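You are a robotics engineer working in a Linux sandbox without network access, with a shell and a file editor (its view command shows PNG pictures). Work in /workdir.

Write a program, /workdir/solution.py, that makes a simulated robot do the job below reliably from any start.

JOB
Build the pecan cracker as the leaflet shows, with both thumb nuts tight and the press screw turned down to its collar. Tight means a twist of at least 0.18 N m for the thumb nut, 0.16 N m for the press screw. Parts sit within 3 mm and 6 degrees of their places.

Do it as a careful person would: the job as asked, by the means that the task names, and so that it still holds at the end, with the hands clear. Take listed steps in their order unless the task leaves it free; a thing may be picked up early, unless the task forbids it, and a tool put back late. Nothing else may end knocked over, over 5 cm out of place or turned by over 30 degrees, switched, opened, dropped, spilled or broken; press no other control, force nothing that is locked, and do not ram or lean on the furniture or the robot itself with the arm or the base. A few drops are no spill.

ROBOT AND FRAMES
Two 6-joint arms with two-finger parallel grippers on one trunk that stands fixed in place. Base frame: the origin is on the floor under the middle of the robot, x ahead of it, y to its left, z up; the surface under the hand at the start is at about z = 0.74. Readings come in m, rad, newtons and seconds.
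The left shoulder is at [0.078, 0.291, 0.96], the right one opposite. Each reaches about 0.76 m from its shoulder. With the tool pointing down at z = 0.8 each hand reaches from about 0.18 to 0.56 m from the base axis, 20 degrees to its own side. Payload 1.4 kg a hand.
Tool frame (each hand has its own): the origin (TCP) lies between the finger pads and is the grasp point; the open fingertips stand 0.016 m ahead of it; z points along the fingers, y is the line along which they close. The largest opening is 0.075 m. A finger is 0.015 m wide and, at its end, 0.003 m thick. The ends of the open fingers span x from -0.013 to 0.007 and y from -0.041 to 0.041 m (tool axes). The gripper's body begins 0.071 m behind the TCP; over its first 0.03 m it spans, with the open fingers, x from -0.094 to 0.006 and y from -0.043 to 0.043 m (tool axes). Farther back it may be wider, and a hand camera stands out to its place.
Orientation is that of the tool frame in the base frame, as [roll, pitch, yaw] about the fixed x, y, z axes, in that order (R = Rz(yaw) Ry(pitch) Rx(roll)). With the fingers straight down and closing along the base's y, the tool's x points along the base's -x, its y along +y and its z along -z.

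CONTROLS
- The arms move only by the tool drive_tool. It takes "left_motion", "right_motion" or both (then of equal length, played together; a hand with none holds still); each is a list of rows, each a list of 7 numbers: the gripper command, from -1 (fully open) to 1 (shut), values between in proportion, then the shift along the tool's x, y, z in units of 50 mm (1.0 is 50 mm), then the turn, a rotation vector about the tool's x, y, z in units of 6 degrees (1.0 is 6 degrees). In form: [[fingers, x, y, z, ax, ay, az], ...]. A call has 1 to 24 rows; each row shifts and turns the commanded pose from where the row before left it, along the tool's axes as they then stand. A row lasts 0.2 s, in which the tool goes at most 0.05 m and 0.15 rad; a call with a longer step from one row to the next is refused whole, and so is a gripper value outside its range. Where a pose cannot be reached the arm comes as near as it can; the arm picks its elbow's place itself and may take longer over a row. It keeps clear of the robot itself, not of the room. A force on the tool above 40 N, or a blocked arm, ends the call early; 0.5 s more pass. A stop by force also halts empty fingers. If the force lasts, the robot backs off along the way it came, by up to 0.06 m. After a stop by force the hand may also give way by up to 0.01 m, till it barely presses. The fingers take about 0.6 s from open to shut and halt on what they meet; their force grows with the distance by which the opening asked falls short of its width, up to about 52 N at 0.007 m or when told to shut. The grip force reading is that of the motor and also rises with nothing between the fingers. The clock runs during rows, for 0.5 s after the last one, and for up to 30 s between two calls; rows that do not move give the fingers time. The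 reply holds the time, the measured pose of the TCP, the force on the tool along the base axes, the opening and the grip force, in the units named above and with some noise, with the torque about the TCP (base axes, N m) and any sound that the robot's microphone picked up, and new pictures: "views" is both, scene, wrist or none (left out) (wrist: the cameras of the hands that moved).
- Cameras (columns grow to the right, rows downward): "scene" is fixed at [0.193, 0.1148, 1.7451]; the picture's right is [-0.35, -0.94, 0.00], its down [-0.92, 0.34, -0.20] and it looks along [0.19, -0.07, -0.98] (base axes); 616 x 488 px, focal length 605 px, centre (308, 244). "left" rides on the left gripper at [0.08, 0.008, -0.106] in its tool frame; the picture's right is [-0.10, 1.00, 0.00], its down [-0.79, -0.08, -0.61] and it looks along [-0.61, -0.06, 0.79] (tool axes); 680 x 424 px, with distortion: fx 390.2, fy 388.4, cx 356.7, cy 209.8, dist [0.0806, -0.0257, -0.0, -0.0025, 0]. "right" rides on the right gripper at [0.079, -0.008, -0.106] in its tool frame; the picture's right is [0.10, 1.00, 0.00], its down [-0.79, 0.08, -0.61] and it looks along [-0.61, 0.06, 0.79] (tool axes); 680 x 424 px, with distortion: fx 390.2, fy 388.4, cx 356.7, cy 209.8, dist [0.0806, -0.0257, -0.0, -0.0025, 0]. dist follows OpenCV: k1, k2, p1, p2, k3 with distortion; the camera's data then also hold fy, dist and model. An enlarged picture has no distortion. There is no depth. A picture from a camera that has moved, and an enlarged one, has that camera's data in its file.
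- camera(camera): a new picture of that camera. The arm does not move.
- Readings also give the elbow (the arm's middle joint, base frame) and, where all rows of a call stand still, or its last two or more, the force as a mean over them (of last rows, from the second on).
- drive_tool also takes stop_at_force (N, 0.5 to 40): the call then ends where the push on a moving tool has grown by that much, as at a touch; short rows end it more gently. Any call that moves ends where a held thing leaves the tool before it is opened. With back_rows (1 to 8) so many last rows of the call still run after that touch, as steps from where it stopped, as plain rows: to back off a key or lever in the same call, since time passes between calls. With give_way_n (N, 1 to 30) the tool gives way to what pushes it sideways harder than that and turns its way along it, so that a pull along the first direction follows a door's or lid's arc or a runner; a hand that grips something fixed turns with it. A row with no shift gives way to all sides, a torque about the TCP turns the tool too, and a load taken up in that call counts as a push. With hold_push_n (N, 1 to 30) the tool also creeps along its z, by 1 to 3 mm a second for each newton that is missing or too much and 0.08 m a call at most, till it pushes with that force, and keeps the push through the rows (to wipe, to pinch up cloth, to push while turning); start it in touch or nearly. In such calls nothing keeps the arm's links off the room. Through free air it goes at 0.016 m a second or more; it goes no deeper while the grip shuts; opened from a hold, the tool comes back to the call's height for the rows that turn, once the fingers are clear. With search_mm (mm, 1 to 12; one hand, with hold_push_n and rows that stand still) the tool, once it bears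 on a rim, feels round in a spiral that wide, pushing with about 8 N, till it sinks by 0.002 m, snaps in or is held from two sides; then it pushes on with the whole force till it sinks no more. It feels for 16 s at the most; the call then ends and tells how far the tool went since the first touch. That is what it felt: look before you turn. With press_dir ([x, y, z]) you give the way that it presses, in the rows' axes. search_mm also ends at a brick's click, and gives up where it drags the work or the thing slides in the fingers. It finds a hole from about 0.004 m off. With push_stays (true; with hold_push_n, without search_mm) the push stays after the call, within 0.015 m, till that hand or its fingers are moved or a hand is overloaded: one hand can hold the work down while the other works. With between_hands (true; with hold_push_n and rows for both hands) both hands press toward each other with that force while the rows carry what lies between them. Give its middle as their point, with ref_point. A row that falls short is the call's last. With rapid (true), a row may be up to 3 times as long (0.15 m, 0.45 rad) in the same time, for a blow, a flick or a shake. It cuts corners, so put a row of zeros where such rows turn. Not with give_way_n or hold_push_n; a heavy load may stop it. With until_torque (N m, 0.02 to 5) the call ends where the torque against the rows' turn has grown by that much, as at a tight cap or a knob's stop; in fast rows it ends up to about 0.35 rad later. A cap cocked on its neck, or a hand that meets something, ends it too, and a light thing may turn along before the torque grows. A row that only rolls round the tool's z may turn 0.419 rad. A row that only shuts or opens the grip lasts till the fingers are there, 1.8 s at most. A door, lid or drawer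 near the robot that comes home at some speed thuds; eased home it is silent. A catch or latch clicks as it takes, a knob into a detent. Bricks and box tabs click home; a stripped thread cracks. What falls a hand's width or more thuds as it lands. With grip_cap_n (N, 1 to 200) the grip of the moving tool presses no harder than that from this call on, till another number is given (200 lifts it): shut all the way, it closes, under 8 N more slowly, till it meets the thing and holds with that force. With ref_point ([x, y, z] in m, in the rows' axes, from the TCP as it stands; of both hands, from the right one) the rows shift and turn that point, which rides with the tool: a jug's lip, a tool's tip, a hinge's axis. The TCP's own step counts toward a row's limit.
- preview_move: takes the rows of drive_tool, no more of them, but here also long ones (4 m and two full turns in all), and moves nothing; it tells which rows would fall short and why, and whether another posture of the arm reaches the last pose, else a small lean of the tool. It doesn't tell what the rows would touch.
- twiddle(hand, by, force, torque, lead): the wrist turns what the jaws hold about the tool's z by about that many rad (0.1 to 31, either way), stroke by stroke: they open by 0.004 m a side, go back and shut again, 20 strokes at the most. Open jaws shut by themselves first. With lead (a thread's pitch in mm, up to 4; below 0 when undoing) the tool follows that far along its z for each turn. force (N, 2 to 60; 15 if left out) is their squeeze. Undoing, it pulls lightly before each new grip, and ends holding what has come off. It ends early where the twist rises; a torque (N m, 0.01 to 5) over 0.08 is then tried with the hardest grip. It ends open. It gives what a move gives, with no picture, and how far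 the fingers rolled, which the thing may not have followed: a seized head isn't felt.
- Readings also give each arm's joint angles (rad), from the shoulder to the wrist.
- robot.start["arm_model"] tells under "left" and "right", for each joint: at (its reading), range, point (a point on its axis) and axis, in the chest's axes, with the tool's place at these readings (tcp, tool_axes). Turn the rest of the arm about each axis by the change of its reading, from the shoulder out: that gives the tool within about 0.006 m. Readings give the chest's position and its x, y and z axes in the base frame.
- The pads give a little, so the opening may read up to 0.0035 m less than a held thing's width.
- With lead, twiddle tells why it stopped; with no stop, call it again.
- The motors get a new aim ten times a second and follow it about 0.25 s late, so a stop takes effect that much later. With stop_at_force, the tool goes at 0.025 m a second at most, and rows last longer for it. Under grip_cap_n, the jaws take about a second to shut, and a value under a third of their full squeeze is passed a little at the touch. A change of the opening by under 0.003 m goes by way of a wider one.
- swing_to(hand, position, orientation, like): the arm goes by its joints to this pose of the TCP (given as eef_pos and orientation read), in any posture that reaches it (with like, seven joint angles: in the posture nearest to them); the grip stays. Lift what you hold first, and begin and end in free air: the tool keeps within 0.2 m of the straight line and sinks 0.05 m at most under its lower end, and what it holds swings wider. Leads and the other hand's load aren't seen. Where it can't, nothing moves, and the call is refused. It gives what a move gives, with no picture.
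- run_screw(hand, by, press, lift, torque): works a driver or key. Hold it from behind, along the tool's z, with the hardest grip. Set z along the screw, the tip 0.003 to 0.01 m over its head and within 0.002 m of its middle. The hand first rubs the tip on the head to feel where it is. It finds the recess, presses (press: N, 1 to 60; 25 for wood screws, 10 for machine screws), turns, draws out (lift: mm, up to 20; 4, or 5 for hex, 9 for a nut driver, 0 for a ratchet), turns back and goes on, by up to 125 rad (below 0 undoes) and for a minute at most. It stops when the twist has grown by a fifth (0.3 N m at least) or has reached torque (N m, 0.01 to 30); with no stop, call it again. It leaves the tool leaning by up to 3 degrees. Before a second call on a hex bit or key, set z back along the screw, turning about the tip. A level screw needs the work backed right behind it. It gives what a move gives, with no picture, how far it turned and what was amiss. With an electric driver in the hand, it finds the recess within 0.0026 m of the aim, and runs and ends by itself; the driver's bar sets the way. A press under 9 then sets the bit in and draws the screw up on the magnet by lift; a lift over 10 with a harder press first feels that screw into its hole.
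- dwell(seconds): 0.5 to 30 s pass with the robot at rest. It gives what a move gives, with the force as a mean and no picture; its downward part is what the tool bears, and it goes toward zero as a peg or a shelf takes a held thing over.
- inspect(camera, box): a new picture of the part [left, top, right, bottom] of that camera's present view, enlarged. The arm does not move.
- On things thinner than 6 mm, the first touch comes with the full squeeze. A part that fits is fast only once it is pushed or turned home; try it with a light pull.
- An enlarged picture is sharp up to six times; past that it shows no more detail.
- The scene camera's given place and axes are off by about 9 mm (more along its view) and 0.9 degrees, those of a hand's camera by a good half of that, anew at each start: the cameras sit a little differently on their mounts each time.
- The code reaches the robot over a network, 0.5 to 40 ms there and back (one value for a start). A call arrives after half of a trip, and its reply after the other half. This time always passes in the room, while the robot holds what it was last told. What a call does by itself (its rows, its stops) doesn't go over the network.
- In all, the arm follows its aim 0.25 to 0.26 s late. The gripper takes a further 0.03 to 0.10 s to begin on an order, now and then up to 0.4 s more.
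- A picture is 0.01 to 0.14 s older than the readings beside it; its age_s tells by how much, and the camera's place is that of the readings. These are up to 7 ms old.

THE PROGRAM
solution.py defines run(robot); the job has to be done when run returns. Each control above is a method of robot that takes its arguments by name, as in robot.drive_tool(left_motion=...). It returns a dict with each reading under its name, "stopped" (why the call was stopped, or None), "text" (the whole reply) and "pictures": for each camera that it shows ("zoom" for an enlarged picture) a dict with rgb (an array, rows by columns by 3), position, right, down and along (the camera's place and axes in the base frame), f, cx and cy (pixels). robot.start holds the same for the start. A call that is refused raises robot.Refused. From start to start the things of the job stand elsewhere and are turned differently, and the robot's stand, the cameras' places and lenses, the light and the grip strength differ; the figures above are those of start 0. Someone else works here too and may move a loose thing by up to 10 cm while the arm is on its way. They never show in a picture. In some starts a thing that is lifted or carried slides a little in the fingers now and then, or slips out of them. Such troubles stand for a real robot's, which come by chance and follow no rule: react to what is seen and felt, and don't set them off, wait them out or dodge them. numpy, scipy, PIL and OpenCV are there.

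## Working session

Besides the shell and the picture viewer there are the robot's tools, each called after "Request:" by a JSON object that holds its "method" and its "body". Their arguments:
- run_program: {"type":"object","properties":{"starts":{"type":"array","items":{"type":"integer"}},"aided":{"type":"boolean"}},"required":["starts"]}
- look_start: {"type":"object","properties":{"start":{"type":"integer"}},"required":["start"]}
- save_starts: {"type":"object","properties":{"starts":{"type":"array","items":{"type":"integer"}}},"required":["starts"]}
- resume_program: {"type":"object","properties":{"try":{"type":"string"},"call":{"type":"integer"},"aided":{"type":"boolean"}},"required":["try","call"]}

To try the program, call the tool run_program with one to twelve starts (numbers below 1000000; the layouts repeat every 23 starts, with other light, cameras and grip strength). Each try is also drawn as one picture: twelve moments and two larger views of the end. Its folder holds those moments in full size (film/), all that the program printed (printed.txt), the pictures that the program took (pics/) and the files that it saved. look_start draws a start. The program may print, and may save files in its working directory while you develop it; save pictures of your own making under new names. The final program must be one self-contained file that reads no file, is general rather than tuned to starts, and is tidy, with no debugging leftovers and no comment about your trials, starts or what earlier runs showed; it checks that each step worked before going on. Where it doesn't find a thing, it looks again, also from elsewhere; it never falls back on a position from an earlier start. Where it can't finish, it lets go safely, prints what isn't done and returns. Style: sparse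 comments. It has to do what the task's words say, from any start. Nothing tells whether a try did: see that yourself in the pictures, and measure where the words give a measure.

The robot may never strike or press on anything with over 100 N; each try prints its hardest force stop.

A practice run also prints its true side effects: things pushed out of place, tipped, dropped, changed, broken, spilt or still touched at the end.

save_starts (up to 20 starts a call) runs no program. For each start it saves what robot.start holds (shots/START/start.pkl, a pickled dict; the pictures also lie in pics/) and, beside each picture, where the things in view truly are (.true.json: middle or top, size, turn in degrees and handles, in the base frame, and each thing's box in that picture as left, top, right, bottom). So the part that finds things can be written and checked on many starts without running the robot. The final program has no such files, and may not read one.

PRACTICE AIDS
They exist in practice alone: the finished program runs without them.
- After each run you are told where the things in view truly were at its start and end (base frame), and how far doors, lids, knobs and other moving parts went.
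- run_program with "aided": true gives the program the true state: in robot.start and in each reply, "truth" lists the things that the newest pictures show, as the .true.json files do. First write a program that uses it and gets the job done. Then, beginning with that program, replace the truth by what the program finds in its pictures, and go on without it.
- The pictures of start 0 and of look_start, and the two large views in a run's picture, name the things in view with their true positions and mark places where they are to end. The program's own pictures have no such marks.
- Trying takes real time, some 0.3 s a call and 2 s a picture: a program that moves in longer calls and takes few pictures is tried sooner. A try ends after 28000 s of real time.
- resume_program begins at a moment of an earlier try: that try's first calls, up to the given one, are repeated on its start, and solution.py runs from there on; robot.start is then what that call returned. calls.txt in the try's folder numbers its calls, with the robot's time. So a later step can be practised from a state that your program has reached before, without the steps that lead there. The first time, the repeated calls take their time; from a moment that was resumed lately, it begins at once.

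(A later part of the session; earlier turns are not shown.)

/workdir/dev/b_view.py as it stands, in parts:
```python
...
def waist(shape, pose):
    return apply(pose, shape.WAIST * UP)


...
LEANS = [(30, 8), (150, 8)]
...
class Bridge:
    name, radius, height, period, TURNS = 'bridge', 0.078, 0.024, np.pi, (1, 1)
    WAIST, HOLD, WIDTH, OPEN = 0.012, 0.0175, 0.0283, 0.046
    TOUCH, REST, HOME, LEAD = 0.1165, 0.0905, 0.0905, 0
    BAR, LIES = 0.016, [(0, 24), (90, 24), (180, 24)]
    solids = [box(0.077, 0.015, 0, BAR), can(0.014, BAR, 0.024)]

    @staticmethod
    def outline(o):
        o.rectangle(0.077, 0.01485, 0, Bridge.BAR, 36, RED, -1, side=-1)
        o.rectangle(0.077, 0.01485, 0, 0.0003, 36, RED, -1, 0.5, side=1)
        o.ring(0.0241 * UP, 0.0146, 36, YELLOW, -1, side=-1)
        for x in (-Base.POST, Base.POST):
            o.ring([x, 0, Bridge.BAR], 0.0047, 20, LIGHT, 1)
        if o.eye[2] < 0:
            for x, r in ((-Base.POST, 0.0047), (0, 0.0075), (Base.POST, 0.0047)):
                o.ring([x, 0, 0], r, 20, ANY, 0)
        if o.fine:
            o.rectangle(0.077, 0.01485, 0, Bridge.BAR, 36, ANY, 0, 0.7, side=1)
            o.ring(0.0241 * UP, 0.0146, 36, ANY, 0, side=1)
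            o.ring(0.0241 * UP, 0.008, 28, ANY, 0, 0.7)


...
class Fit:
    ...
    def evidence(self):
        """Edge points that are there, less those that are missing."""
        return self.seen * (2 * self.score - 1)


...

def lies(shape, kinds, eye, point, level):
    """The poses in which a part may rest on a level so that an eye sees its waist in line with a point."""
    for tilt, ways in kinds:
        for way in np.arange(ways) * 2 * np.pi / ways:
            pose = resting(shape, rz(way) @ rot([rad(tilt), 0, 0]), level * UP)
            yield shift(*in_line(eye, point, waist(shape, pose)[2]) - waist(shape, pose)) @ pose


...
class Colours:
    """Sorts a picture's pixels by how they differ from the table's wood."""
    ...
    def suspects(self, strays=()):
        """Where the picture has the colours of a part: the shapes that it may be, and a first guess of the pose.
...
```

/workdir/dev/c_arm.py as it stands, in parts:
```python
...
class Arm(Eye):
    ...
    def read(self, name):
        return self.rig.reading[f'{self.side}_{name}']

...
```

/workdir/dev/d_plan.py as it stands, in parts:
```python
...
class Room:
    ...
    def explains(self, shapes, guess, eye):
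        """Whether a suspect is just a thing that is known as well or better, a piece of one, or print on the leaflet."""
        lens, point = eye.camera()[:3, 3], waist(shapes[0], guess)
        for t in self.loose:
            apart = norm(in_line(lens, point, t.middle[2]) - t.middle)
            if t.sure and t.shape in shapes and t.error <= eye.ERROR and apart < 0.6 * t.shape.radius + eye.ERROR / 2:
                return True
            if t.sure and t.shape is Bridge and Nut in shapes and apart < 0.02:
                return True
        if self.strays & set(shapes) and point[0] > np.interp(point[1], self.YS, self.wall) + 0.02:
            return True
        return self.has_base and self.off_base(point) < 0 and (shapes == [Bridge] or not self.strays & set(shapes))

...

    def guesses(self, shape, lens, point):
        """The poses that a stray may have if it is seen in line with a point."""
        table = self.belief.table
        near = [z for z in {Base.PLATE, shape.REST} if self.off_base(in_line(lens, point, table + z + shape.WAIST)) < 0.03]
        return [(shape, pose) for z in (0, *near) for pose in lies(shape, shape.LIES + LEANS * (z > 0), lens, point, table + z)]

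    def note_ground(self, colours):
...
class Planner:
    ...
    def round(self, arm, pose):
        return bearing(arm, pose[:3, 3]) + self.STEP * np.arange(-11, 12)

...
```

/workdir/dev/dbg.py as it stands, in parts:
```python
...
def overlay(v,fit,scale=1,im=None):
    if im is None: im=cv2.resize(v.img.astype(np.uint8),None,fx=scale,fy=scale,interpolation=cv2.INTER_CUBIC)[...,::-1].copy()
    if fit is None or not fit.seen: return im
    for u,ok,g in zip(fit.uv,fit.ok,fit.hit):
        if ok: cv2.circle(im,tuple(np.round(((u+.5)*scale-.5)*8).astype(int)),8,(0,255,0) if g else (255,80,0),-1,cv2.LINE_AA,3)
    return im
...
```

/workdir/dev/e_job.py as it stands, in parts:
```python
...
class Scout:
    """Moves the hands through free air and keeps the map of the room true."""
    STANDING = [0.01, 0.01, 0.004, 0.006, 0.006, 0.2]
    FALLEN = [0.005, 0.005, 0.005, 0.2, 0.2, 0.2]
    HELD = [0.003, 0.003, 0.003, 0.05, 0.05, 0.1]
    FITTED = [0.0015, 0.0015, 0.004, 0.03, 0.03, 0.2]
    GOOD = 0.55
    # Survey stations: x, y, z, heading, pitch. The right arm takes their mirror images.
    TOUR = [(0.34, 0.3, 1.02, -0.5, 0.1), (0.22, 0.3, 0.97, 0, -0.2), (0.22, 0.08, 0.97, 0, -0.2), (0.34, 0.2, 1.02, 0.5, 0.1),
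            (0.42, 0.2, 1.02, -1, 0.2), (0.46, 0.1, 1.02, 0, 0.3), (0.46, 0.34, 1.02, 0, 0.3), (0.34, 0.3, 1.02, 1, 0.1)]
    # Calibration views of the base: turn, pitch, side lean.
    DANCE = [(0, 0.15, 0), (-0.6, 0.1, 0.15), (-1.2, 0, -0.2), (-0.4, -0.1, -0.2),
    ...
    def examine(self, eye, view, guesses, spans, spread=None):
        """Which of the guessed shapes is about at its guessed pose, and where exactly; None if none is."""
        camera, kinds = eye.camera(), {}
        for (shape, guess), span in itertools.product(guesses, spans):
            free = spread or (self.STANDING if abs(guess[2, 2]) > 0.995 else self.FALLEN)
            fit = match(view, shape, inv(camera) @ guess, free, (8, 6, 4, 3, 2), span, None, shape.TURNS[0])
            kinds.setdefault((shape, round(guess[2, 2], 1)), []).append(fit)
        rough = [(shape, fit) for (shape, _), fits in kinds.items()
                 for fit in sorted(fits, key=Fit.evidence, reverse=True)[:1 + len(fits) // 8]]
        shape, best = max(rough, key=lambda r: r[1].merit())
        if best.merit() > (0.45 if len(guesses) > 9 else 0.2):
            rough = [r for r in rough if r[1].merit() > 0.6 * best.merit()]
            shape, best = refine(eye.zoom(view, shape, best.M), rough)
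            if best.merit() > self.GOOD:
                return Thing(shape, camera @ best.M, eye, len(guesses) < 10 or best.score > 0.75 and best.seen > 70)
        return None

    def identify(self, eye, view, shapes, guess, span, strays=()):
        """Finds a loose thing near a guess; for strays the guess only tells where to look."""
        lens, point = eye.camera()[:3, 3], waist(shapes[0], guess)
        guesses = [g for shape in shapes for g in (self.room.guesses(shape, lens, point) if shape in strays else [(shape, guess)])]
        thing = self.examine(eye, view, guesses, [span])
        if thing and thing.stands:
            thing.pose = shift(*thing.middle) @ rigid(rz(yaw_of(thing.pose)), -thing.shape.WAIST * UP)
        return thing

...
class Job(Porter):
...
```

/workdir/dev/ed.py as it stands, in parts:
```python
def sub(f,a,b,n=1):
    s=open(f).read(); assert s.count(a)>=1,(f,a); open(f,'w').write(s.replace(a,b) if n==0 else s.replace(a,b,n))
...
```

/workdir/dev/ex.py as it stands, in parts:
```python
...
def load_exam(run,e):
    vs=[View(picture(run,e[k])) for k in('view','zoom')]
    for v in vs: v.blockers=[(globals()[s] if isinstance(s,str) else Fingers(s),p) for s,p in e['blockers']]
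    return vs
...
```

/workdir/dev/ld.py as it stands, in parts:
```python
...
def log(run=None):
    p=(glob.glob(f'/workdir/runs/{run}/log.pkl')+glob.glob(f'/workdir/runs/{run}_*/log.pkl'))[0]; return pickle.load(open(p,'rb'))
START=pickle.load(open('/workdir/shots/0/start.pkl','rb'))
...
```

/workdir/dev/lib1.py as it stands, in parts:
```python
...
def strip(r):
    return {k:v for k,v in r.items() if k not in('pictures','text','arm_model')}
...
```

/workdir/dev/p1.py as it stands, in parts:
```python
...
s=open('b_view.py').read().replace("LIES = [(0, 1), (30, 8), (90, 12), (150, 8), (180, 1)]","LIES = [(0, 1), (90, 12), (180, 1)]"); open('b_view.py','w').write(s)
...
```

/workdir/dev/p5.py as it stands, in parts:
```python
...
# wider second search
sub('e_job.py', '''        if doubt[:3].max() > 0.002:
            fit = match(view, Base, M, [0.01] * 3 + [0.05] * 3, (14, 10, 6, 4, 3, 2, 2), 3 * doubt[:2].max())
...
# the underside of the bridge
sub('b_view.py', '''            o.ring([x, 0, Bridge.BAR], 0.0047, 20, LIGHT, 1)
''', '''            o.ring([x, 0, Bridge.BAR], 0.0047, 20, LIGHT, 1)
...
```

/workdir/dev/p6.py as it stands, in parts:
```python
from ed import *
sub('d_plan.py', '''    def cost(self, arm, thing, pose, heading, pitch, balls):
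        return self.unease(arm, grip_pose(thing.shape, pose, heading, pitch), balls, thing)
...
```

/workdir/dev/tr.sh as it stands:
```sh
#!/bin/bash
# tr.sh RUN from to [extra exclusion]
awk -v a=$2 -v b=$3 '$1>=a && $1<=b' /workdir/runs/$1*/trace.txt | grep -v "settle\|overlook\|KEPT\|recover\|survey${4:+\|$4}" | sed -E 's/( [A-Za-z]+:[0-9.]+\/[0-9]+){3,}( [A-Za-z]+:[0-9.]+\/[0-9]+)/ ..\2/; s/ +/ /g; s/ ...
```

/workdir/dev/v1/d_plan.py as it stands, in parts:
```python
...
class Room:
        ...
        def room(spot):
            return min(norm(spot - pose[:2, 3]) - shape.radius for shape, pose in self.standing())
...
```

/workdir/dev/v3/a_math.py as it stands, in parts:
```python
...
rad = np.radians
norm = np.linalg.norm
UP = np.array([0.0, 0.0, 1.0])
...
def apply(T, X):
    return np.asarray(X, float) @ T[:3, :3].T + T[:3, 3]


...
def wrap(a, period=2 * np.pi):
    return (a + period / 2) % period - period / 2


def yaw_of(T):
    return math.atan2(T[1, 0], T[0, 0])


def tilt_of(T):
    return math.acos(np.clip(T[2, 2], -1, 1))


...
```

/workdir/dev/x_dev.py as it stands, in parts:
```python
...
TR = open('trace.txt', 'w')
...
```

```bash
cd /workdir; dev/tr.sh 033_start0 123 400 'sight\|trace'
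```

```text
 123 confirm left Bridge[445.83 321.89 738.98] 0.056
 126 exam left Bridge:0.96/216 Bridge:0.98/216 OK [444.95 327.53 738.13] d [-0.88 5.64 -0.84 0.1 0.04 0.1 ] | cracker bridge err [-3.04 1.51 -1.87] tilt 0 yaw -0.5
 126 UPEND at 0.0
 127 pick Bridge[444.96 327.51 738.13] Grip(4.6 left p-16 take14 put14 sw0)
 132 exam left Bridge:0.89/211 Bridge:0.89/211 OK [443.8 325.99 738.28] d [-1.16 -1.52 0.15 0.23 0.22 -0.31] | cracker bridge err [-4.15 -0.05 -1.72] tilt 0 yaw -0.8
 136 exam left Bridge:0.89/208 Bridge:0.91/208 OK [444. 325.55 738.22] d [ 0.16 -0.39 -0.07 0.2 0.21 0.08] | cracker bridge err [-3.95 -0.49 -1.78] tilt 0 yaw -0.7
 142 shut 200 0.0284 51.9
 143 UPEND to 70.24805302433052
 143 set_aside left
 148 exam left Bridge:0.83/198 Bridge:0.79/198 OK [337.64 253.36 766.85] d [-0.12 -0.01 0.12 0.45 -0.01 0.55] | cracker bridge err [-2.23 -0.67 -0.57] tilt 68 yaw -0.7
 158 sink [128.64 152.03 12.64 -64.13 31.96] h-68  F [-2.2, -1.4, 6.0] T [0.07, -0.09, 0.12] w 28.4/52.1
 158 let_go left .
 161 confirm left Bridge[344.48 253.14 752.15] -0.131
 165 exam left Bridge:0.64/184 Bridge:0.39/167 Bridge:0.78/152 OK [346.29 255.26 755.54] ax [-0.4 0.88 -0.25] 72 | cracker bridge err [ 0.51 -2.14 -2.44] tilt 90 yaw -0.5
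 165 UPEND at 104.35480258610318
 166 pick Bridge[346.29 255.26 755.54] Grip(0.6 left p0 take21 put21 sw0)
 171 exam left Bridge:0.91/127 Bridge:0.91/127 OK [347.34 256.01 754.61] d [ 1.05 0.76 -0.92 1.36 4.41 -0.41] | cracker bridge err [ 1.43 -1.29 -2.73] tilt 90 yaw -0.8
 174 exam left Bridge:0.77/147 Bridge:0.76/169 OK [345.87 257.54 754.63] d [-1.46 1.53 0.01 10.17 3.92 -0.4 ] | cracker bridge err [-0.04 0.49 -0.46] tilt 90 yaw -0.8
 177 shut 200 0.0236 52.2
 178 UPEND to 155.36905295413652
 178 set_aside left
 183 exam left Bridge:0.93/128 Bridge:0.95/131 OK [339.88 258.8 778.99] d [-0.66 -0.49 0.18 0.56 -3.45 0.13] | cracker bridge err [-1.82 0.3 -0.67] tilt 153 yaw -0.1
 193 sink [132.39 152.65 25.53 98.45 129.32] h4  F [-1.1, 0.0, 4.5] T [0.01, -0.08, -0.04] w 23.6/51.8
 193 let_go left .
 196 confirm left Bridge[344.61 256.95 765.04] -0.133
 200 exam left .. Bridge:0.82/142 OK [344.54 269.82 764.37] ax [-0. 0. -1.] 72 | cracker bridge err [-2.48 0.83 0.37] tilt 180 yaw -0.2
 200 UPEND at 179.89461530962325
 200 UPENDED
 200 mount Bridge 0
 200 fetch Bridge T[469. 97. 830.]
 203 exam scene .. Bridge:0.53/224 NO [355.9 271.45 753.77] ax [ 0.02 -0.99 -0.11] 72 | cracker bridge err [ 9.09 -9.48 0.49] tilt 180 yaw 0.2
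 204 exam scene Screw:0.58/145 Screw:0.32/142 NO [ 671.38 -222.28 740.09] d [-6.04 15.62 0.58 -0.07 0.01 42.46] | oak block err [266.37 -32.24 17.59] tilt 0 yaw -17.5
 206 exam left Nut nothing 0.44 [696.79 201.14 739.51]
 212 exam left .. Bridge:0.47/110 NO [369.53 261.09 756.06] ax [ 0.01 1. -0.04] 72 | cracker bridge err [22.6 4.08 3.55] tilt 180 yaw -1.3
 217 exam right .. Bridge:0.56/116 OK [357.2 271.68 760.42] ax [-0. -0. -1.] 72 | cracker bridge err [10.2 2.67 -3.58] tilt 180 yaw -0.6
 217 exam right Nut nothing 0.08 [383.32 552.13 739.51]
 220 exam right .. Bridge:0.54/114 NO [358.56 270.11 760.46] ax [-0. -0. -1.] 72 | cracker bridge err [11.56 1.1 -3.54] tilt 180 yaw -0.7
 223 exam right .. Bridge:0.57/114 OK [358.22 271.58 760.09] ax [-0. -0. -1.] 72 | cracker bridge err [11.22 2.57 -3.91] tilt 180 yaw -0.7
 228 exam left .. Bridge:0.48/107 NO [369.88 276.89 754.06] ax [-0. -0.91 -0.41] 72 | cracker bridge err [22.86 -3.07 -2.81] tilt 180 yaw -0.5
 228 exam left Bridge nothing 0.44 [419.41 62.71 739.51]
 231 exam left .. Bridge:0.60/230 OK [344.38 270.72 746.4 ] ax [0. 0. 1.] 72 | cracker bridge err [-2.61 1.73 6.4 ] tilt 180 yaw -0.5
 234 exam left .. Bridge:0.87/152 OK [345.28 268.49 763.3 ] ax [ 0. 0. -1.] 72 | cracker bridge err [-1.7 -0.51 -0.7 ] tilt 180 yaw -0.6
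 235 exam left Screw:0.27/115 Screw:0.09/124 NO [ 441.88 -272.38 739.27] d [-5.11 -8.94 -0.24 -0. -0.01 -0.18] | oak block err [ 36.87 -82.37 16.77] tilt 0 yaw -0.2
 235 confirm left Bridge[345.28 268.49 763.3 ] 0.064
 238 exam left .. Bridge:0.83/133 OK [343.79 270.02 763.74] ax [-0. -0. -1.] 72 | cracker bridge err [-3.23 1.01 -0.26] tilt 180 yaw -0.1
 239 plan Grip(0.6 left p0 take4 put4 sw0)
 239 pick Bridge[343.79 270.02 763.74] Grip(0.6 left p0 take4 put4 sw0)
 244 exam left Bridge:0.89/105 Bridge:0.81/105 OK [345.28 268.76 762.98] d [ 1.49 -1.26 -0.76 -0. 0.11 -0.44] | cracker bridge err [-1.76 -0.24 -1.02] tilt 180 yaw -0.5
 248 exam left Bridge:0.89/106 Bridge:0.89/106 OK [345.02 268.55 763.38] d [-0.26 -0.21 0.4 -0. 0.13 0.09] | cracker bridge err [-2.04 -0.45 -0.62] tilt 180 yaw -0.4
 251 shut 200 0.0297 51.7
 252 set_aside left
 252 place T[332. 255. 765.] tilt 125
 257 exam left Bridge:0.85/89 Bridge:0.82/88 OK [323.92 255.88 778.12] d [-0.86 0.28 0.6 -2. -2.35 2.61] | cracker bridge err [-2.86 -2.07 1.98] tilt 127 yaw 0.7
 267 sink [126.02 162.03 26.84 117.59 45.04] h-60  F [-0.4, -0.8, 7.1] T [-0.06, 0.0, -0.01] w 29.7/51.9
 267 let_go left .
 270 confirm left Bridge[334.16 252.51 766.36] -1.044
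 274 exam left Bridge:0.80/183 Bridge:0.72/145 Bridge:0.80/179 OK [322.77 250.15 756.67] ax [ 0.86 0.5 -0.06] 72 | cracker bridge err [-3.88 1.18 0.99] tilt 90 yaw 0.1
 275 plan Grip(0.5 left p0 take-61 put-61 sw0)
 275 pick Bridge[322.77 250.15 756.67] Grip(0.5 left p0 take-61 put-61 sw0)
 280 exam left Bridge:0.78/151 Bridge:0.76/152 OK [324.39 247.68 756.41] d [ 1.62 -2.47 -0.26 -0.93 -0.58 -0.25] | cracker bridge err [-2.23 -1.34 0.74] tilt 90 yaw -0.2
 284 exam left Bridge:0.76/149 Bridge:0.78/148 OK [323.66 247.99 755.98] d [-0.73 0.31 -0.43 -0.63 0.82 0.18] | cracker bridge err [-2.99 -1.01 0.09] tilt 90 yaw -0.0
 287 shut 200 0.0237 52.2
 288 set_aside left
 288 place T[338. 255. 749.] tilt 29
 293 exam left Bridge:0.79/123 Bridge:0.80/124 OK [337.53 249.48 759.3 ] d [ 0.82 0.48 -1.26 -0.19 0.08 -0.81] | cracker bridge err [-1.27 -1.6 -0.5 ] tilt 26 yaw 0.3
 303 sink [123.89 156.21 6.27 25.77 21.88] h-21  F [-0.7, 1.5, 4.8] T [-0.09, -0.13, -0.02] w 23.7/51.9
 303 let_go left .
 306 confirm left Bridge[339.47 249.3 745.79] 1.216
 310 exam left .. Bridge:0.96/220 OK [340.2 255.54 739.23] ax [ 0. -0. 1.] 72 | cracker bridge err [-2.77 1.51 -0.77] tilt 0 yaw -0.6
 312 plan Grip(6.3 left p7 take-9 put269 sw0)
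 312 pick Bridge[340.23 255.51 739.23] Grip(6.3 left p7 take-9 put269 sw0)
 316 exam left Bridge:0.96/95 Bridge:0.99/95 OK [340.41 254.64 739.17] d [ 0.17 -0.87 -0.06 0.04 0.1 0.23] | cracker bridge err [-2.57 0.63 -0.83] tilt 0 yaw -0.3
 325 shut 200 0.0279 52.3
 326 insert Grip(6.3 left p7 take-9 put269 sw0) 0
 331 exam left Bridge:0.96/113 Bridge:0.96/113 OK [464.92 127.16 887.38] d [-1.01 -0.36 0.53 -0.05 0.16 -0.08] | cracker bridge err [-1.94 -0.25 0.29] tilt 7 yaw 0.1
 337 exam left Bridge:0.92/114 Bridge:0.89/114 OK [466.22 96.92 856.61] d [-0.03 -0.24 -0.12 -0.4 0.01 -0.47] | cracker bridge err [-3.62 -1.05 -0.39] tilt 0 yaw -0.6
 345 sink [ 0.1 0.39 112.21 0.11 -1.16] h-90  F [-2.0, 1.7, -0.6] T [0.04, 0.01, 0.04] w 27.9/51.9
 346 let_go left
 349 check_seat left Bridge[ 0. 0. 90.5]
 353 exam left Bridge:0.79/136 Bridge:0.81/134 OK [469.66 97.62 829.47] d [ 0.9 0.14 -0.56 -0.33 -0.6 -0.84] | cracker bridge err [-1.47 -0.31 -1.53] tilt 0 yaw -0.0
 353 inspect model [ 0. 0. 90.5] seen [ 0.31 -0.86 89.94 -0.65 0.21 -0.84]
 355 END 687.6 cpu 113.32889176599998
```

```bash
cd /workdir/dev; cat t42.py ex.py st.py ld.py ed.py
```

```text
# re-identify strays offline: python3 t42.py RUN zoomcalls...
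exec(open('/workdir/dev/ex.py').read().split("if __name__")[0])
run=sys.argv[1]; D=log(run); E=D['exam']
class Fake: start=START
class FE:
    ERROR=.008
    def __init__(s,cam,z): s.cam,s.z=cam,z
    def camera(s): return s.cam
    def zoom(s,*a): return s.z
_r=refine
def refine(z,rough):
    for sh,f in rough:
        g=_r(z,[(sh,f)])[1]; print(f'      {sh.__name__} {f.score:.2f}/{f.seen} -> {g.score:.2f}/{g.seen} ev {g.evidence():.0f}',(CAM@g.M)[:3,2])
    return _r(z,rough)
for c in map(int,sys.argv[2:]):
    e=[e for e in E if e['zoom']==c][0]; v,z=load_exam(run,e); CAM=e['cam']
    j=Job(Fake()); j.belief.x=[l for l in D['log'] if l['name']=='inspect' and np.allclose(l['arms'].get(e['side'],l['arms']['left'])['cam'],CAM) or e['side']=='scene'][0]['x']; j.room.has_base=True
    shape=globals()[e['shape']]; t=time.time()
    th=j.identify(FE(CAM,z),v,[shape],CAM@e['M']@shift(.002,.002,0),.018,{shape})
    print(c,e['side'],e['truth']['name'],'true tilt',e['truth']['tilt'],'->',None if th is None else (round(np.degrees(tilt_of(th.pose))),(apply(th.pose,shape.height/2*UP)-e['truth']['centre'])*1e3),f'{time.time()-t:.1f}s')
exec(open('/workdir/dev/ld.py').read())
import json,sys
def picture(run,call):
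    d=glob.glob(f'/workdir/runs/{run}')+glob.glob(f'/workdir/runs/{run}_*'); d=d[0]
    cs=[int(l.split()[0]) for l in open(d+'/calls.txt') if l.split()[-1] in('camera','inspect')]
    fs=sorted((p for p in glob.glob(d+'/pics/*.png') if '/000_' not in p),key=lambda p:int(p.split('/')[-1].split('_')[0])); f=fs[cs.index(call)-len(cs)]
    j=json.load(open(f[:-4]+'.json')); j['rgb']=cv2.imread(f)[...,::-1]; return j
def load_exam(run,e):
    vs=[View(picture(run,e[k])) for k in('view','zoom')]
    for v in vs: v.blockers=[(globals()[s] if isinstance(s,str) else Fingers(s),p) for s,p in e['blockers']]
    return vs
def show(run,calls,out='/tmp/m.png',sc=1):
    E=log(run)['exam']; ims=[]
    for c in calls:
        e=[e for e in E if e['zoom']==c][0]; v,z=load_exam(run,e); 
        f=Fit(z,e['M'],[(globals()[e['shape']],np.eye(4))],[1e-6]*6,(3,)); ims.append(overlay(z,f))
    h=min(i.shape[0] for i in ims); cv2.imwrite(out,cv2.resize(np.hstack([i[:h] for i in ims]),None,fx=sc,fy=sc))
if __name__=='__main__' and len(sys.argv)>2: show(sys.argv[1],[int(a) for a in sys.argv[2:]])
exec(open('/workdir/dev/ex.py').read().split("if __name__")[0])
class FakeRobot:
    class Refused(Exception): pass
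    def preview_move(self,**k): return dict(text='every row is in reach')
def state(run,call):
    class U(pickle.Unpickler):
        def persistent_load(self,i): return FakeRobot() if i=='robot' else None if i=='none' else globals()[i]
        def find_class(self,m,n): return globals()[n] if n in globals() and not m.startswith('numpy') and m!='builtins' else super().find_class(m,n)
    j=U(open(glob.glob(f'/workdir/runs/{run}*/state_{call}.pkl')[0],'rb')).load(); j.make_way=lambda a:None
    return j
def sh(g): return 'NONE' if g is None else f'{g.cost:4.1f} {g.arm.side[0]} p{np.degrees(g.pitch):.0f} {np.degrees(g.take):.0f}>{np.degrees(g.put):.0f}/{np.degrees(g.sweep):.0f}'
for n in ('a_math','b_view','c_arm','d_plan','e_job','dbg'): exec(open('/workdir/dev/'+n+'.py').read())
from plot import *
def mm(v):
    v = np.asarray(v); return np.r_[v[:3] * 1e3, np.degrees(v[3:])]
def log(run=None):
    p=(glob.glob(f'/workdir/runs/{run}/log.pkl')+glob.glob(f'/workdir/runs/{run}_*/log.pkl'))[0]; return pickle.load(open(p,'rb'))
START=pickle.load(open('/workdir/shots/0/start.pkl','rb'))
CH={s:Chain(START['arm_model'][s],shift(0,0,.96)) for s in ('left','right')}
np.set_printoptions(precision=2, suppress=True, linewidth=200)
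def sub(f,a,b,n=1):
    s=open(f).read(); assert s.count(a)>=1,(f,a); open(f,'w').write(s.replace(a,b) if n==0 else s.replace(a,b,n))
def between(f,a,b,new):
    s=open(f).read(); i=s.index(a); j=s.index(b,i+len(a)) if b else len(s); open(f,'w').write(s[:i]+new+s[j:])
```

```bash
cd /workdir/dev; cat > t43.py <<'E'
# re-identify strays offline from the logged first guess: python3 t43.py RUN zoomcalls...
exec(open('/workdir/dev/ex.py').read().split("if __name__")[0])
run=sys.argv[1]; D=log(run); E=D['exam']; V=0
class Fake: start=START
class FE:
    ERROR=.008
    def __init__(s,cam,z): s.cam,s.z=cam,z
    def camera(s): return s.cam
    def zoom(s,*a): return s.z
_r=refine
def refine(z,rough):
    for sh,f in rough:
        g=_r(z,[(sh,f)])[1]
        if V: print(f'      {sh.__name__} {f.score:.2f}/{f.seen} -> {g.score:.2f}/{g.seen} ev {g.evidence():.0f}',(CAM@g.M)[:3,2], (apply(CAM@g.M,sh.height/2*UP)-TR['centre'])*1e3)
    return _r(z,rough)
ims=[]
for c in sys.argv[2:]:
    V=c.endswith('v'); c=int(c.strip('v'))
    e=[e for e in E if e['zoom']==c][0]; v,z=load_exam(run,e); CAM=e['cam']; TR=e['truth']
    j=Job(Fake()); j.belief.x=[l for l in D['log'] if l['name']=='inspect' and np.allclose(l['arms'].get(e['side'],l['arms']['left'])['cam'],CAM) or e['side']=='scene'][0]['x']; j.room.has_base=True
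    shape=globals()[e['shape']]; t=time.time()
    sus=[T for s,T in Colours(v,CAM,j.belief.table).suspects({shape}) if shape in s]
    g=min(sus,key=lambda T:norm(T[:2,3]-TR['centre'][:2]))
    th=j.identify(FE(CAM,z),v,[shape],g,.012,{shape})
    print(c,e['side'],TR['name'],'true tilt',TR['tilt'],'guess',(g[:3,3]-TR['centre'])[:2]*1e3,f"{np.degrees(wrap(yaw_of(g)-rad(TR['yaw']),np.pi)):.0f}",'->',None if th is None else (round(np.degrees(tilt_of(th.pose))),th.sure,(apply(th.pose,shape.height/2*UP)-TR['centre'])*1e3),f'{time.time()-t:.1f}s')
    ims.append(cv2.resize(z.img[...,::-1].astype(np.uint8),(400,260)))
while len(ims)%3: ims.append(ims[0]*0)
cv2.imwrite('/tmp/m.png',np.vstack([np.hstack(ims[i:i+3]) for i in range(0,len(ims),3)]))
E
python3 - <<'E'
exec(open('/workdir/dev/ld.py').read())
print([(e['view'],e['zoom'],e['side']) for e in log('033_start0')['exam'] if e['shape']=='Bridge' and len(e['guesses'])>9])
E
```

```text
[(164, 165, 'left'), (199, 200, 'left'), (202, 203, 'scene'), (211, 212, 'left'), (216, 217, 'right'), (219, 220, 'right'), (222, 223, 'right'), (227, 228, 'left'), (230, 231, 'left'), (233, 234, 'left'), (237, 238, 'left'), (273, 274, 'left'), (309, 310, 'left')]
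```

```bash
cd /workdir/dev; python3 t43.py 033_start0 165v 200 203v 212v 217v 228v 231v 234 274v
```

```text
      Bridge 0.58/202 -> 0.60/198 ev 40 [ 0.39 -0.87  0.29] [ -9.13 -14.47   2.54]
      Bridge 0.47/172 -> 0.91/170 ev 140 [-0.41  0.91 -0.  ] [-2.38  0.66 -0.91]
      Bridge 0.40/168 -> 0.75/170 ev 86 [-0.41  0.89 -0.21] [ 4.55 -0.29 -4.05]
165 left cracker bridge true tilt 90 guess [-8.14 -3.63] -1 -> (90, True, array([-2.38,  0.66, -0.91])) 9.6s
200 left cracker bridge true tilt 180 guess [5.06 0.37] -1 -> (180, True, array([-2.51,  0.83,  0.42])) 10.7s
      Bridge 0.59/230 -> 0.34/230 ev -72 [-0.  0.  1.] [11.77  1.2   0.3 ]
      Bridge 0.59/230 -> 0.34/230 ev -72 [-0.  0.  1.] [11.77  1.2   0.3 ]
      Bridge 0.59/223 -> 0.53/224 ev 12 [ 0.02 -0.99 -0.11] [ 9.09 -9.48  0.49]
      Bridge 0.52/174 -> 0.47/160 ev -10 [ 0.    0.88 -0.47] [12.26  5.09 -4.23]
      Bridge 0.66/148 -> 0.30/148 ev -60 [-0. -0. -1.] [ 7.02  1.54 -0.51]
      Bridge 0.66/148 -> 0.30/148 ev -60 [-0. -0. -1.] [ 7.03  1.54 -0.53]
203 scene cracker bridge true tilt 180 guess [23.67 -0.14] 0 -> None 12.2s
      Bridge 0.41/158 -> 0.42/159 ev -27 [-0. -0.  1.] [18.2   4.81  3.08]
      Bridge 0.41/158 -> 0.42/159 ev -27 [-0. -0.  1.] [18.2   4.79  3.1 ]
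      Bridge 0.52/108 -> 0.44/109 ev -13 [-0.    1.   -0.05] [21.01  4.21  3.37]
      Bridge 0.37/154 -> 0.35/156 ev -46 [-0.   -1.    0.06] [18.4  -3.32  3.59]
      Bridge 0.47/106 -> 0.41/108 ev -20 [-0. -0. -1.] [18.92  2.06 -1.5 ]
      Bridge 0.47/106 -> 0.41/108 ev -20 [-0. -0. -1.] [18.83  2.09 -1.51]
212 left cracker bridge true tilt 180 guess [29.33  1.58] -0 -> None 14.2s
      Bridge 0.48/165 -> 0.48/168 ev -8 [-0. -0.  1.] [10.77  5.68  1.75]
      Bridge 0.48/165 -> 0.48/168 ev -8 [-0. -0.  1.] [10.77  5.68  1.75]
      Bridge 0.36/168 -> 0.32/168 ev -62 [0. 0. 1.] [  2.34 -12.5    0.51]
      Bridge 0.35/168 -> 0.33/168 ev -56 [0. 0. 1.] [  2.64 -11.55  -0.27]
      Bridge 0.58/117 -> 0.54/118 ev 10 [-0.03  0.95  0.3 ] [11.37  3.13  3.03]
      Bridge 0.49/166 -> 0.50/169 ev 1 [ 0.02 -0.96 -0.28] [12.06 -1.65 -1.14]
      Bridge 0.37/115 -> 0.39/114 ev -24 [-0.26  0.97  0.03] [13.66 -3.29  4.85]
      Bridge 0.40/168 -> 0.42/167 ev -27 [ 0.1  -0.95 -0.29] [12.77 -6.67  2.42]
      Bridge 0.58/114 -> 0.56/116 ev 14 [-0. -0. -1.] [10.34  2.82 -3.69]
      Bridge 0.58/114 -> 0.56/116 ev 14 [-0. -0. -1.] [10.43  2.61 -3.54]
217 right cracker bridge true tilt 180 guess [21.78 -3.91] -0 -> (180, np.False_, array([10.43,  2.61, -3.54])) 16.0s
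      Bridge 0.44/137 -> 0.39/137 ev -29 [-0. -0.  1.] [11.15  1.32  2.78]
      Bridge 0.43/137 -> 0.39/137 ev -31 [-0. -0.  1.] [11.15  1.32  2.77]
      Bridge 0.30/114 -> 0.48/107 ev -5 [-0.   -0.91 -0.41] [22.86 -3.07 -2.81]
      Bridge 0.47/91 -> 0.23/91 ev -49 [ 0. -0. -1.] [18.15  2.83 -0.56]
      Bridge 0.47/91 -> 0.23/91 ev -49 [ 0. -0. -1.] [18.14  2.83 -0.57]
228 left cracker bridge true tilt 180 guess [34.53  1.51] -0 -> None 11.2s
      Bridge 0.58/230 -> 0.60/230 ev 46 [0. 0. 1.] [-2.61  1.73  6.4 ]
      Bridge 0.58/230 -> 0.60/230 ev 46 [0. 0. 1.] [-2.61  1.73  6.4 ]
      Bridge 0.87/148 -> 0.64/148 ev 42 [ 0. -0. -1.] [-2.77  1.64 -1.27]
      Bridge 0.87/148 -> 0.64/148 ev 42 [ 0. -0. -1.] [-2.77  1.64 -1.27]
231 left cracker bridge true tilt 180 guess [-1.05  1.86] -0 -> (0, np.False_, array([-2.61,  1.73,  6.4 ])) 12.1s
234 left cracker bridge true tilt 180 guess [ 1.25 -2.29] -0 -> (180, True, array([-1.7 , -0.5 , -0.72])) 11.1s
      Bridge 0.82/176 -> 0.81/170 ev 104 [ 0.86  0.5  -0.06] [-5.7   4.37  1.32]
      Bridge 0.80/181 -> 0.77/177 ev 97 [ 0.86  0.5  -0.06] [-4.51  2.27  1.07]
      Bridge 0.79/159 -> 0.79/156 ev 92 [-0.86 -0.5   0.05] [-7.91 -8.27 -3.62]
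274 left cracker bridge true tilt 90 guess [  4.13 -11.96] 0 -> (93, True, array([-5.7 ,  4.37,  1.32])) 9.7s
```

View /tmp/m.png

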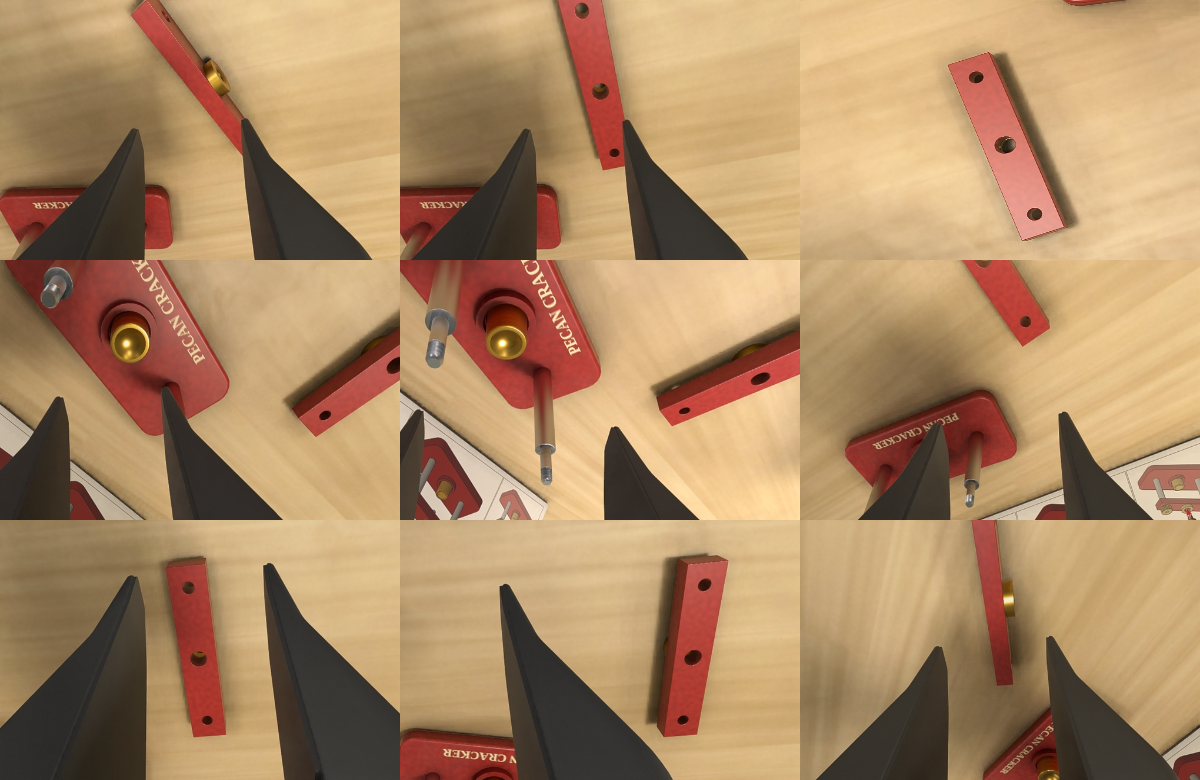

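```bash
cd /workdir/dev; cat > t44.py <<'E'
exec(open('/workdir/dev/t43.py').read().split("ims=[]")[0])
ims=[]
def refine(z,rough):
    for sh,f in rough:
        g=_r(z,[(sh,f)])[1]
        if (CAM@g.M)[2,2]<-.9:
            o=overlay(z,g); ims.append(o); print(o.shape,g.score,g.seen); break
    return _r(z,rough)
for c in map(int,sys.argv[2:]):
    e=[e for e in E if e['zoom']==c][0]; v,z=load_exam(run,e); CAM=e['cam']; TR=e['truth']
    j=Job(Fake()); j.belief.x=[l for l in D['log'] if l['name']=='inspect' and np.allclose(l['arms'].get(e['side'],l['arms']['left'])['cam'],CAM) or e['side']=='scene'][0]['x']; j.room.has_base=True
    shape=globals()[e['shape']]
    g=min([T for s,T in Colours(v,CAM,j.belief.table).suspects({shape}) if shape in s],key=lambda T:norm(T[:2,3]-TR['centre'][:2]))
    th=j.identify(FE(CAM,z),v,[shape],g,.012,{shape})
h=min(i.shape[0] for i in ims); cv2.imwrite('/tmp/m.png',np.hstack([i[:h] for i in ims]))
E
python3 t44.py 033_start0 203 231; cat dbg.py | head -30
```

```text
(488, 616, 3) 0.2972972972972973 148
(423, 680, 3) 0.6418918918918919 148
import pickle, glob, time
np.set_printoptions(precision=4, suppress=True, linewidth=170)
def overlay(v,fit,scale=1,im=None):
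    if im is None: im=cv2.resize(v.img.astype(np.uint8),None,fx=scale,fy=scale,interpolation=cv2.INTER_CUBIC)[...,::-1].copy()
    if fit is None or not fit.seen: return im
    for u,ok,g in zip(fit.uv,fit.ok,fit.hit):
        if ok: cv2.circle(im,tuple(np.round(((u+.5)*scale-.5)*8).astype(int)),8,(0,255,0) if g else (255,80,0),-1,cv2.LINE_AA,3)
    return im
def load(*names):
    for n in names: exec(open('/workdir/dev/'+n+'.py').read(),globals())
```

View /tmp/m.png

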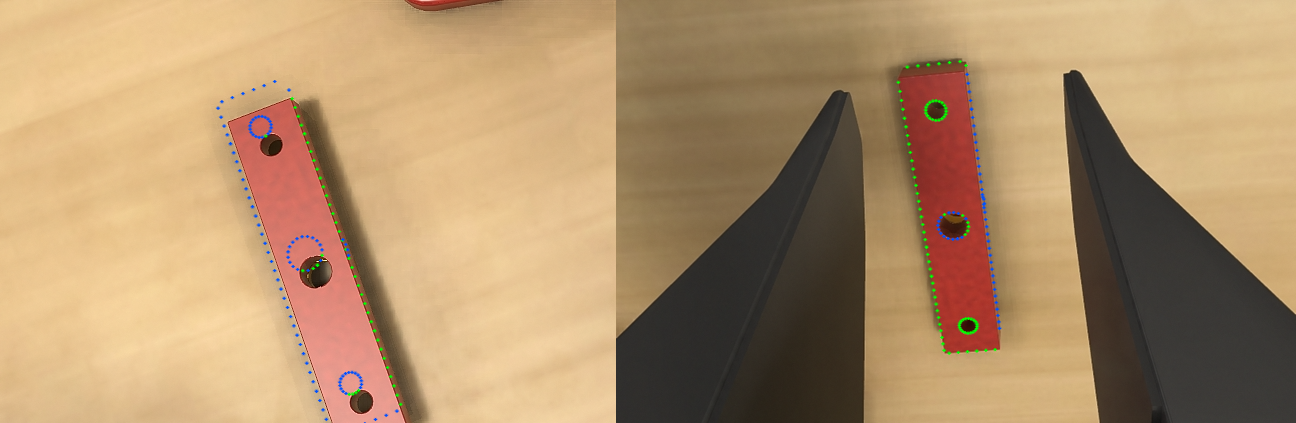

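```bash
cd /workdir/dev; mkdir -p v4; cp [a-e]_*.py x_dev.py v4/; python3 - <<'E'
exec(open('ed.py').read())
sub('e_job.py',"free = spread or (self.STANDING if abs(guess[2, 2]) > 0.995 else self.FALLEN)",
 "free = spread or (self.STANDING if guess[2, 2] > 0.995 else self.UPENDED if guess[2, 2] < -0.995 else self.FALLEN)")
sub('e_job.py',"    FALLEN = [","    UPENDED = [0.01, 0.01, 0.004, 0.04, 0.04, 0.2]\n    FALLEN = [")
E
python3 t43.py 033_start0 200 203 212 217 228 231v 234 238; grep -h "ax \[" ../runs/02[789]*/trace.txt ../runs/030*/trace.txt | grep "tilt 180" | cut -c1-60 | head; ls *.py | tail -5; cat t41.py | head -30
```

```text
200 left cracker bridge true tilt 180 guess [5.06 0.37] -1 -> (178, True, array([-3.05,  0.9 ,  2.39])) 11.4s
203 scene cracker bridge true tilt 180 guess [23.67 -0.14] 0 -> None 16.3s
212 left cracker bridge true tilt 180 guess [29.33  1.58] -0 -> None 18.4s
217 right cracker bridge true tilt 180 guess [21.78 -3.91] -0 -> (179, np.False_, array([10.3 ,  1.58, -2.8 ])) 24.6s
228 left cracker bridge true tilt 180 guess [34.53  1.51] -0 -> None 13.0s
      Bridge 0.58/230 -> 0.60/230 ev 46 [0. 0. 1.] [-2.61  1.73  6.4 ]
      Bridge 0.58/230 -> 0.60/230 ev 46 [0. 0. 1.] [-2.61  1.73  6.4 ]
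      Bridge 0.94/148 -> 0.88/146 ev 112 [ 0.01 -0.07 -1.  ] [-2.16  0.69 -2.42]
      Bridge 0.94/148 -> 0.88/146 ev 112 [ 0.01 -0.07 -1.  ] [-2.16  0.69 -2.43]
231 left cracker bridge true tilt 180 guess [-1.05  1.86] -0 -> (176, True, array([-2.16,  0.69, -2.43])) 10.5s
234 left cracker bridge true tilt 180 guess [ 1.25 -2.29] -0 -> (180, True, array([-1.51, -0.3 , -1.07])) 10.5s
238 left cracker bridge true tilt 180 guess [5.64 1.22] -0 -> (179, True, array([-3.83,  1.06,  1.62])) 13.4s
 426    exam scene Nut:0.89/273 Nut:0.87/274 Nut:0.95/220 Nu
 571    exam left Nut:0.85/234 Nut:0.82/237 Nut:0.81/239 Nut
 576    exam left Nut:0.86/247 Nut:0.85/239 Nut:0.81/252 Nut
 610    exam left Nut:0.77/238 Nut:0.73/255 Nut:0.73/232 Nut
 206    exam scene Bridge:0.78/229 Bridge:0.78/229 Bridge:0.
ws.py
x_dev.py
y_drop.py
y_exp.py
y_upend.py
exec(open('/workdir/dev/ld.py').read())
L=log('028_start0')['log']
for i in range(646,658):
    e=L[i-69-1]; a=e['arms']['left']
    print(i,e['name'],a['pose'][:3,3]*1e3,CH['left'].fk(a['q'])[:3,3]*1e3,a['aim'][:3,3]*1e3,e['r']['left_contact_force'],e['r']['left_gripper_width'], np.degrees(a['q']))
print(L[654-69-1]['r']['text'][:1500])
```

```bash
cd /workdir/dev; python3 - <<'E'
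exec(open('ed.py').read())
sub('e_job.py',"thing = self.examine(eye, view, guesses, [span])","thing = self.examine(eye, view, guesses, [span + 0.015 * (shapes == [Bridge] and Bridge in strays)])")
E
python3 t43.py 033_start0 165 200 203 212 217 220 223 228 231 234 238 274 310
```

```text
165 left cracker bridge true tilt 90 guess [-8.14 -3.63] -1 -> None 16.3s
200 left cracker bridge true tilt 180 guess [5.06 0.37] -1 -> (178, True, array([-3.01,  0.9 ,  2.33])) 16.2s
203 scene cracker bridge true tilt 180 guess [23.67 -0.14] 0 -> (174, True, array([-1.73,  1.44, -3.23])) 11.5s
212 left cracker bridge true tilt 180 guess [29.33  1.58] -0 -> (0, True, array([-2.67,  3.42,  4.49])) 22.1s
217 right cracker bridge true tilt 180 guess [21.78 -3.91] -0 -> (179, True, array([-2.56,  1.57, -2.82])) 17.2s
220 right cracker bridge true tilt 180 guess [24.88 -3.55] -0 -> (179, True, array([-1.  ,  0.95, -3.46])) 18.3s
223 right cracker bridge true tilt 180 guess [22.95 -7.23] -1 -> (179, True, array([-2.23,  1.65, -3.27])) 20.3s
228 left cracker bridge true tilt 180 guess [34.53  1.51] -0 -> (0, np.False_, array([-1.28,  1.03,  2.46])) 16.7s
231 left cracker bridge true tilt 180 guess [-1.05  1.86] -0 -> (176, True, array([-2.16,  0.69, -2.43])) 10.9s
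234 left cracker bridge true tilt 180 guess [ 1.25 -2.29] -0 -> (180, True, array([-1.51, -0.3 , -1.06])) 11.8s
238 left cracker bridge true tilt 180 guess [5.64 1.22] -0 -> (179, True, array([-3.83,  1.06,  1.62])) 14.3s
274 left cracker bridge true tilt 90 guess [  4.13 -11.96] 0 -> (93, True, array([-5.79,  4.56,  1.4 ])) 13.9s
310 left cracker bridge true tilt 0 guess [-3.07 -0.59] -0 -> (0, True, array([-2.77,  1.51, -0.78])) 12.3s
```

```bash
cd /workdir/dev; python3 - <<'E'
exec(open('ed.py').read())
sub('e_job.py',"thing = self.examine(eye, view, guesses, [span + 0.015 * (shapes == [Bridge] and Bridge in strays)])",
 "thing = self.examine(eye, view, guesses, [span] + [span + 0.015] * (shapes == [Bridge] and Bridge in strays))")
sub('e_job.py',"""        lens, point = eye.camera()[:3, 3], waist(shapes[0], guess)
        guesses = [g for shape in shapes for g in (self.room.guesses(shape, lens, point) if shape in strays else [(shape, guess)])]
""","""        sighting = eye.camera()[:3, 3], waist(shapes[0], guess), yaw_of(guess)
        guesses = [g for shape in shapes for g in (self.room.guesses(shape, *sighting) if shape in strays else [(shape, guess)])]
""")
sub('d_plan.py',"def guesses(self, shape, lens, point):","def guesses(self, shape, lens, point, yaw):")
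sub('d_plan.py',"""        return [(shape, pose) for z in (0, *near) for pose in lies(shape, shape.LIES + LEANS * (z > 0), lens, point, table + z)]""",
"""        return [(shape, pose) for z in (0, *near)
                for pose in lies(shape, shape.LIES + LEANS * (z > 0), lens, point, yaw, table + z)]""")
sub('b_view.py',"def lies(shape, kinds, eye, point, level):","def lies(shape, kinds, eye, point, yaw, level):")
sub('b_view.py',"for way in np.arange(ways) * 2 * np.pi / ways:","for way in yaw + np.arange(ways) * 2 * np.pi / ways:")
sub('b_view.py',"[(0, 24), (90, 24), (180, 24)]","[(0, 11), (90, 18), (180, 11)]")
E
python3 t43.py 033_start0 165 200 203 212 217 220 223 228 231 234 238 274 310
```

```text
165 left cracker bridge true tilt 90 guess [-8.14 -3.63] -1 -> (90, True, array([-2.35,  0.68, -0.91])) 13.9s
200 left cracker bridge true tilt 180 guess [5.06 0.37] -1 -> (178, True, array([-3.05,  0.9 ,  2.4 ])) 14.6s
203 scene cracker bridge true tilt 180 guess [23.67 -0.14] 0 -> (174, True, array([-1.76,  1.43, -3.12])) 12.6s
212 left cracker bridge true tilt 180 guess [29.33  1.58] -0 -> (0, True, array([-2.67,  3.41,  4.5 ])) 15.8s
217 right cracker bridge true tilt 180 guess [21.78 -3.91] -0 -> (179, True, array([-2.56,  1.56, -2.81])) 12.8s
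220 right cracker bridge true tilt 180 guess [24.88 -3.55] -0 -> (179, True, array([-0.99,  0.95, -3.46])) 12.8s
223 right cracker bridge true tilt 180 guess [22.95 -7.23] -1 -> (179, True, array([-2.24,  1.64, -3.27])) 12.7s
228 left cracker bridge true tilt 180 guess [34.53  1.51] -0 -> (0, np.False_, array([-1.28,  1.06,  2.49])) 14.9s
231 left cracker bridge true tilt 180 guess [-1.05  1.86] -0 -> (176, True, array([-2.16,  0.69, -2.43])) 11.9s
234 left cracker bridge true tilt 180 guess [ 1.25 -2.29] -0 -> (180, True, array([-1.51, -0.3 , -1.06])) 13.3s
238 left cracker bridge true tilt 180 guess [5.64 1.22] -0 -> (179, True, array([-3.84,  1.06,  1.64])) 12.9s
274 left cracker bridge true tilt 90 guess [  4.13 -11.96] 0 -> (93, True, array([-4.53,  2.32,  1.07])) 13.2s
310 left cracker bridge true tilt 0 guess [-3.07 -0.59] -0 -> (0, True, array([-2.76,  1.52, -0.79])) 13.2s
```

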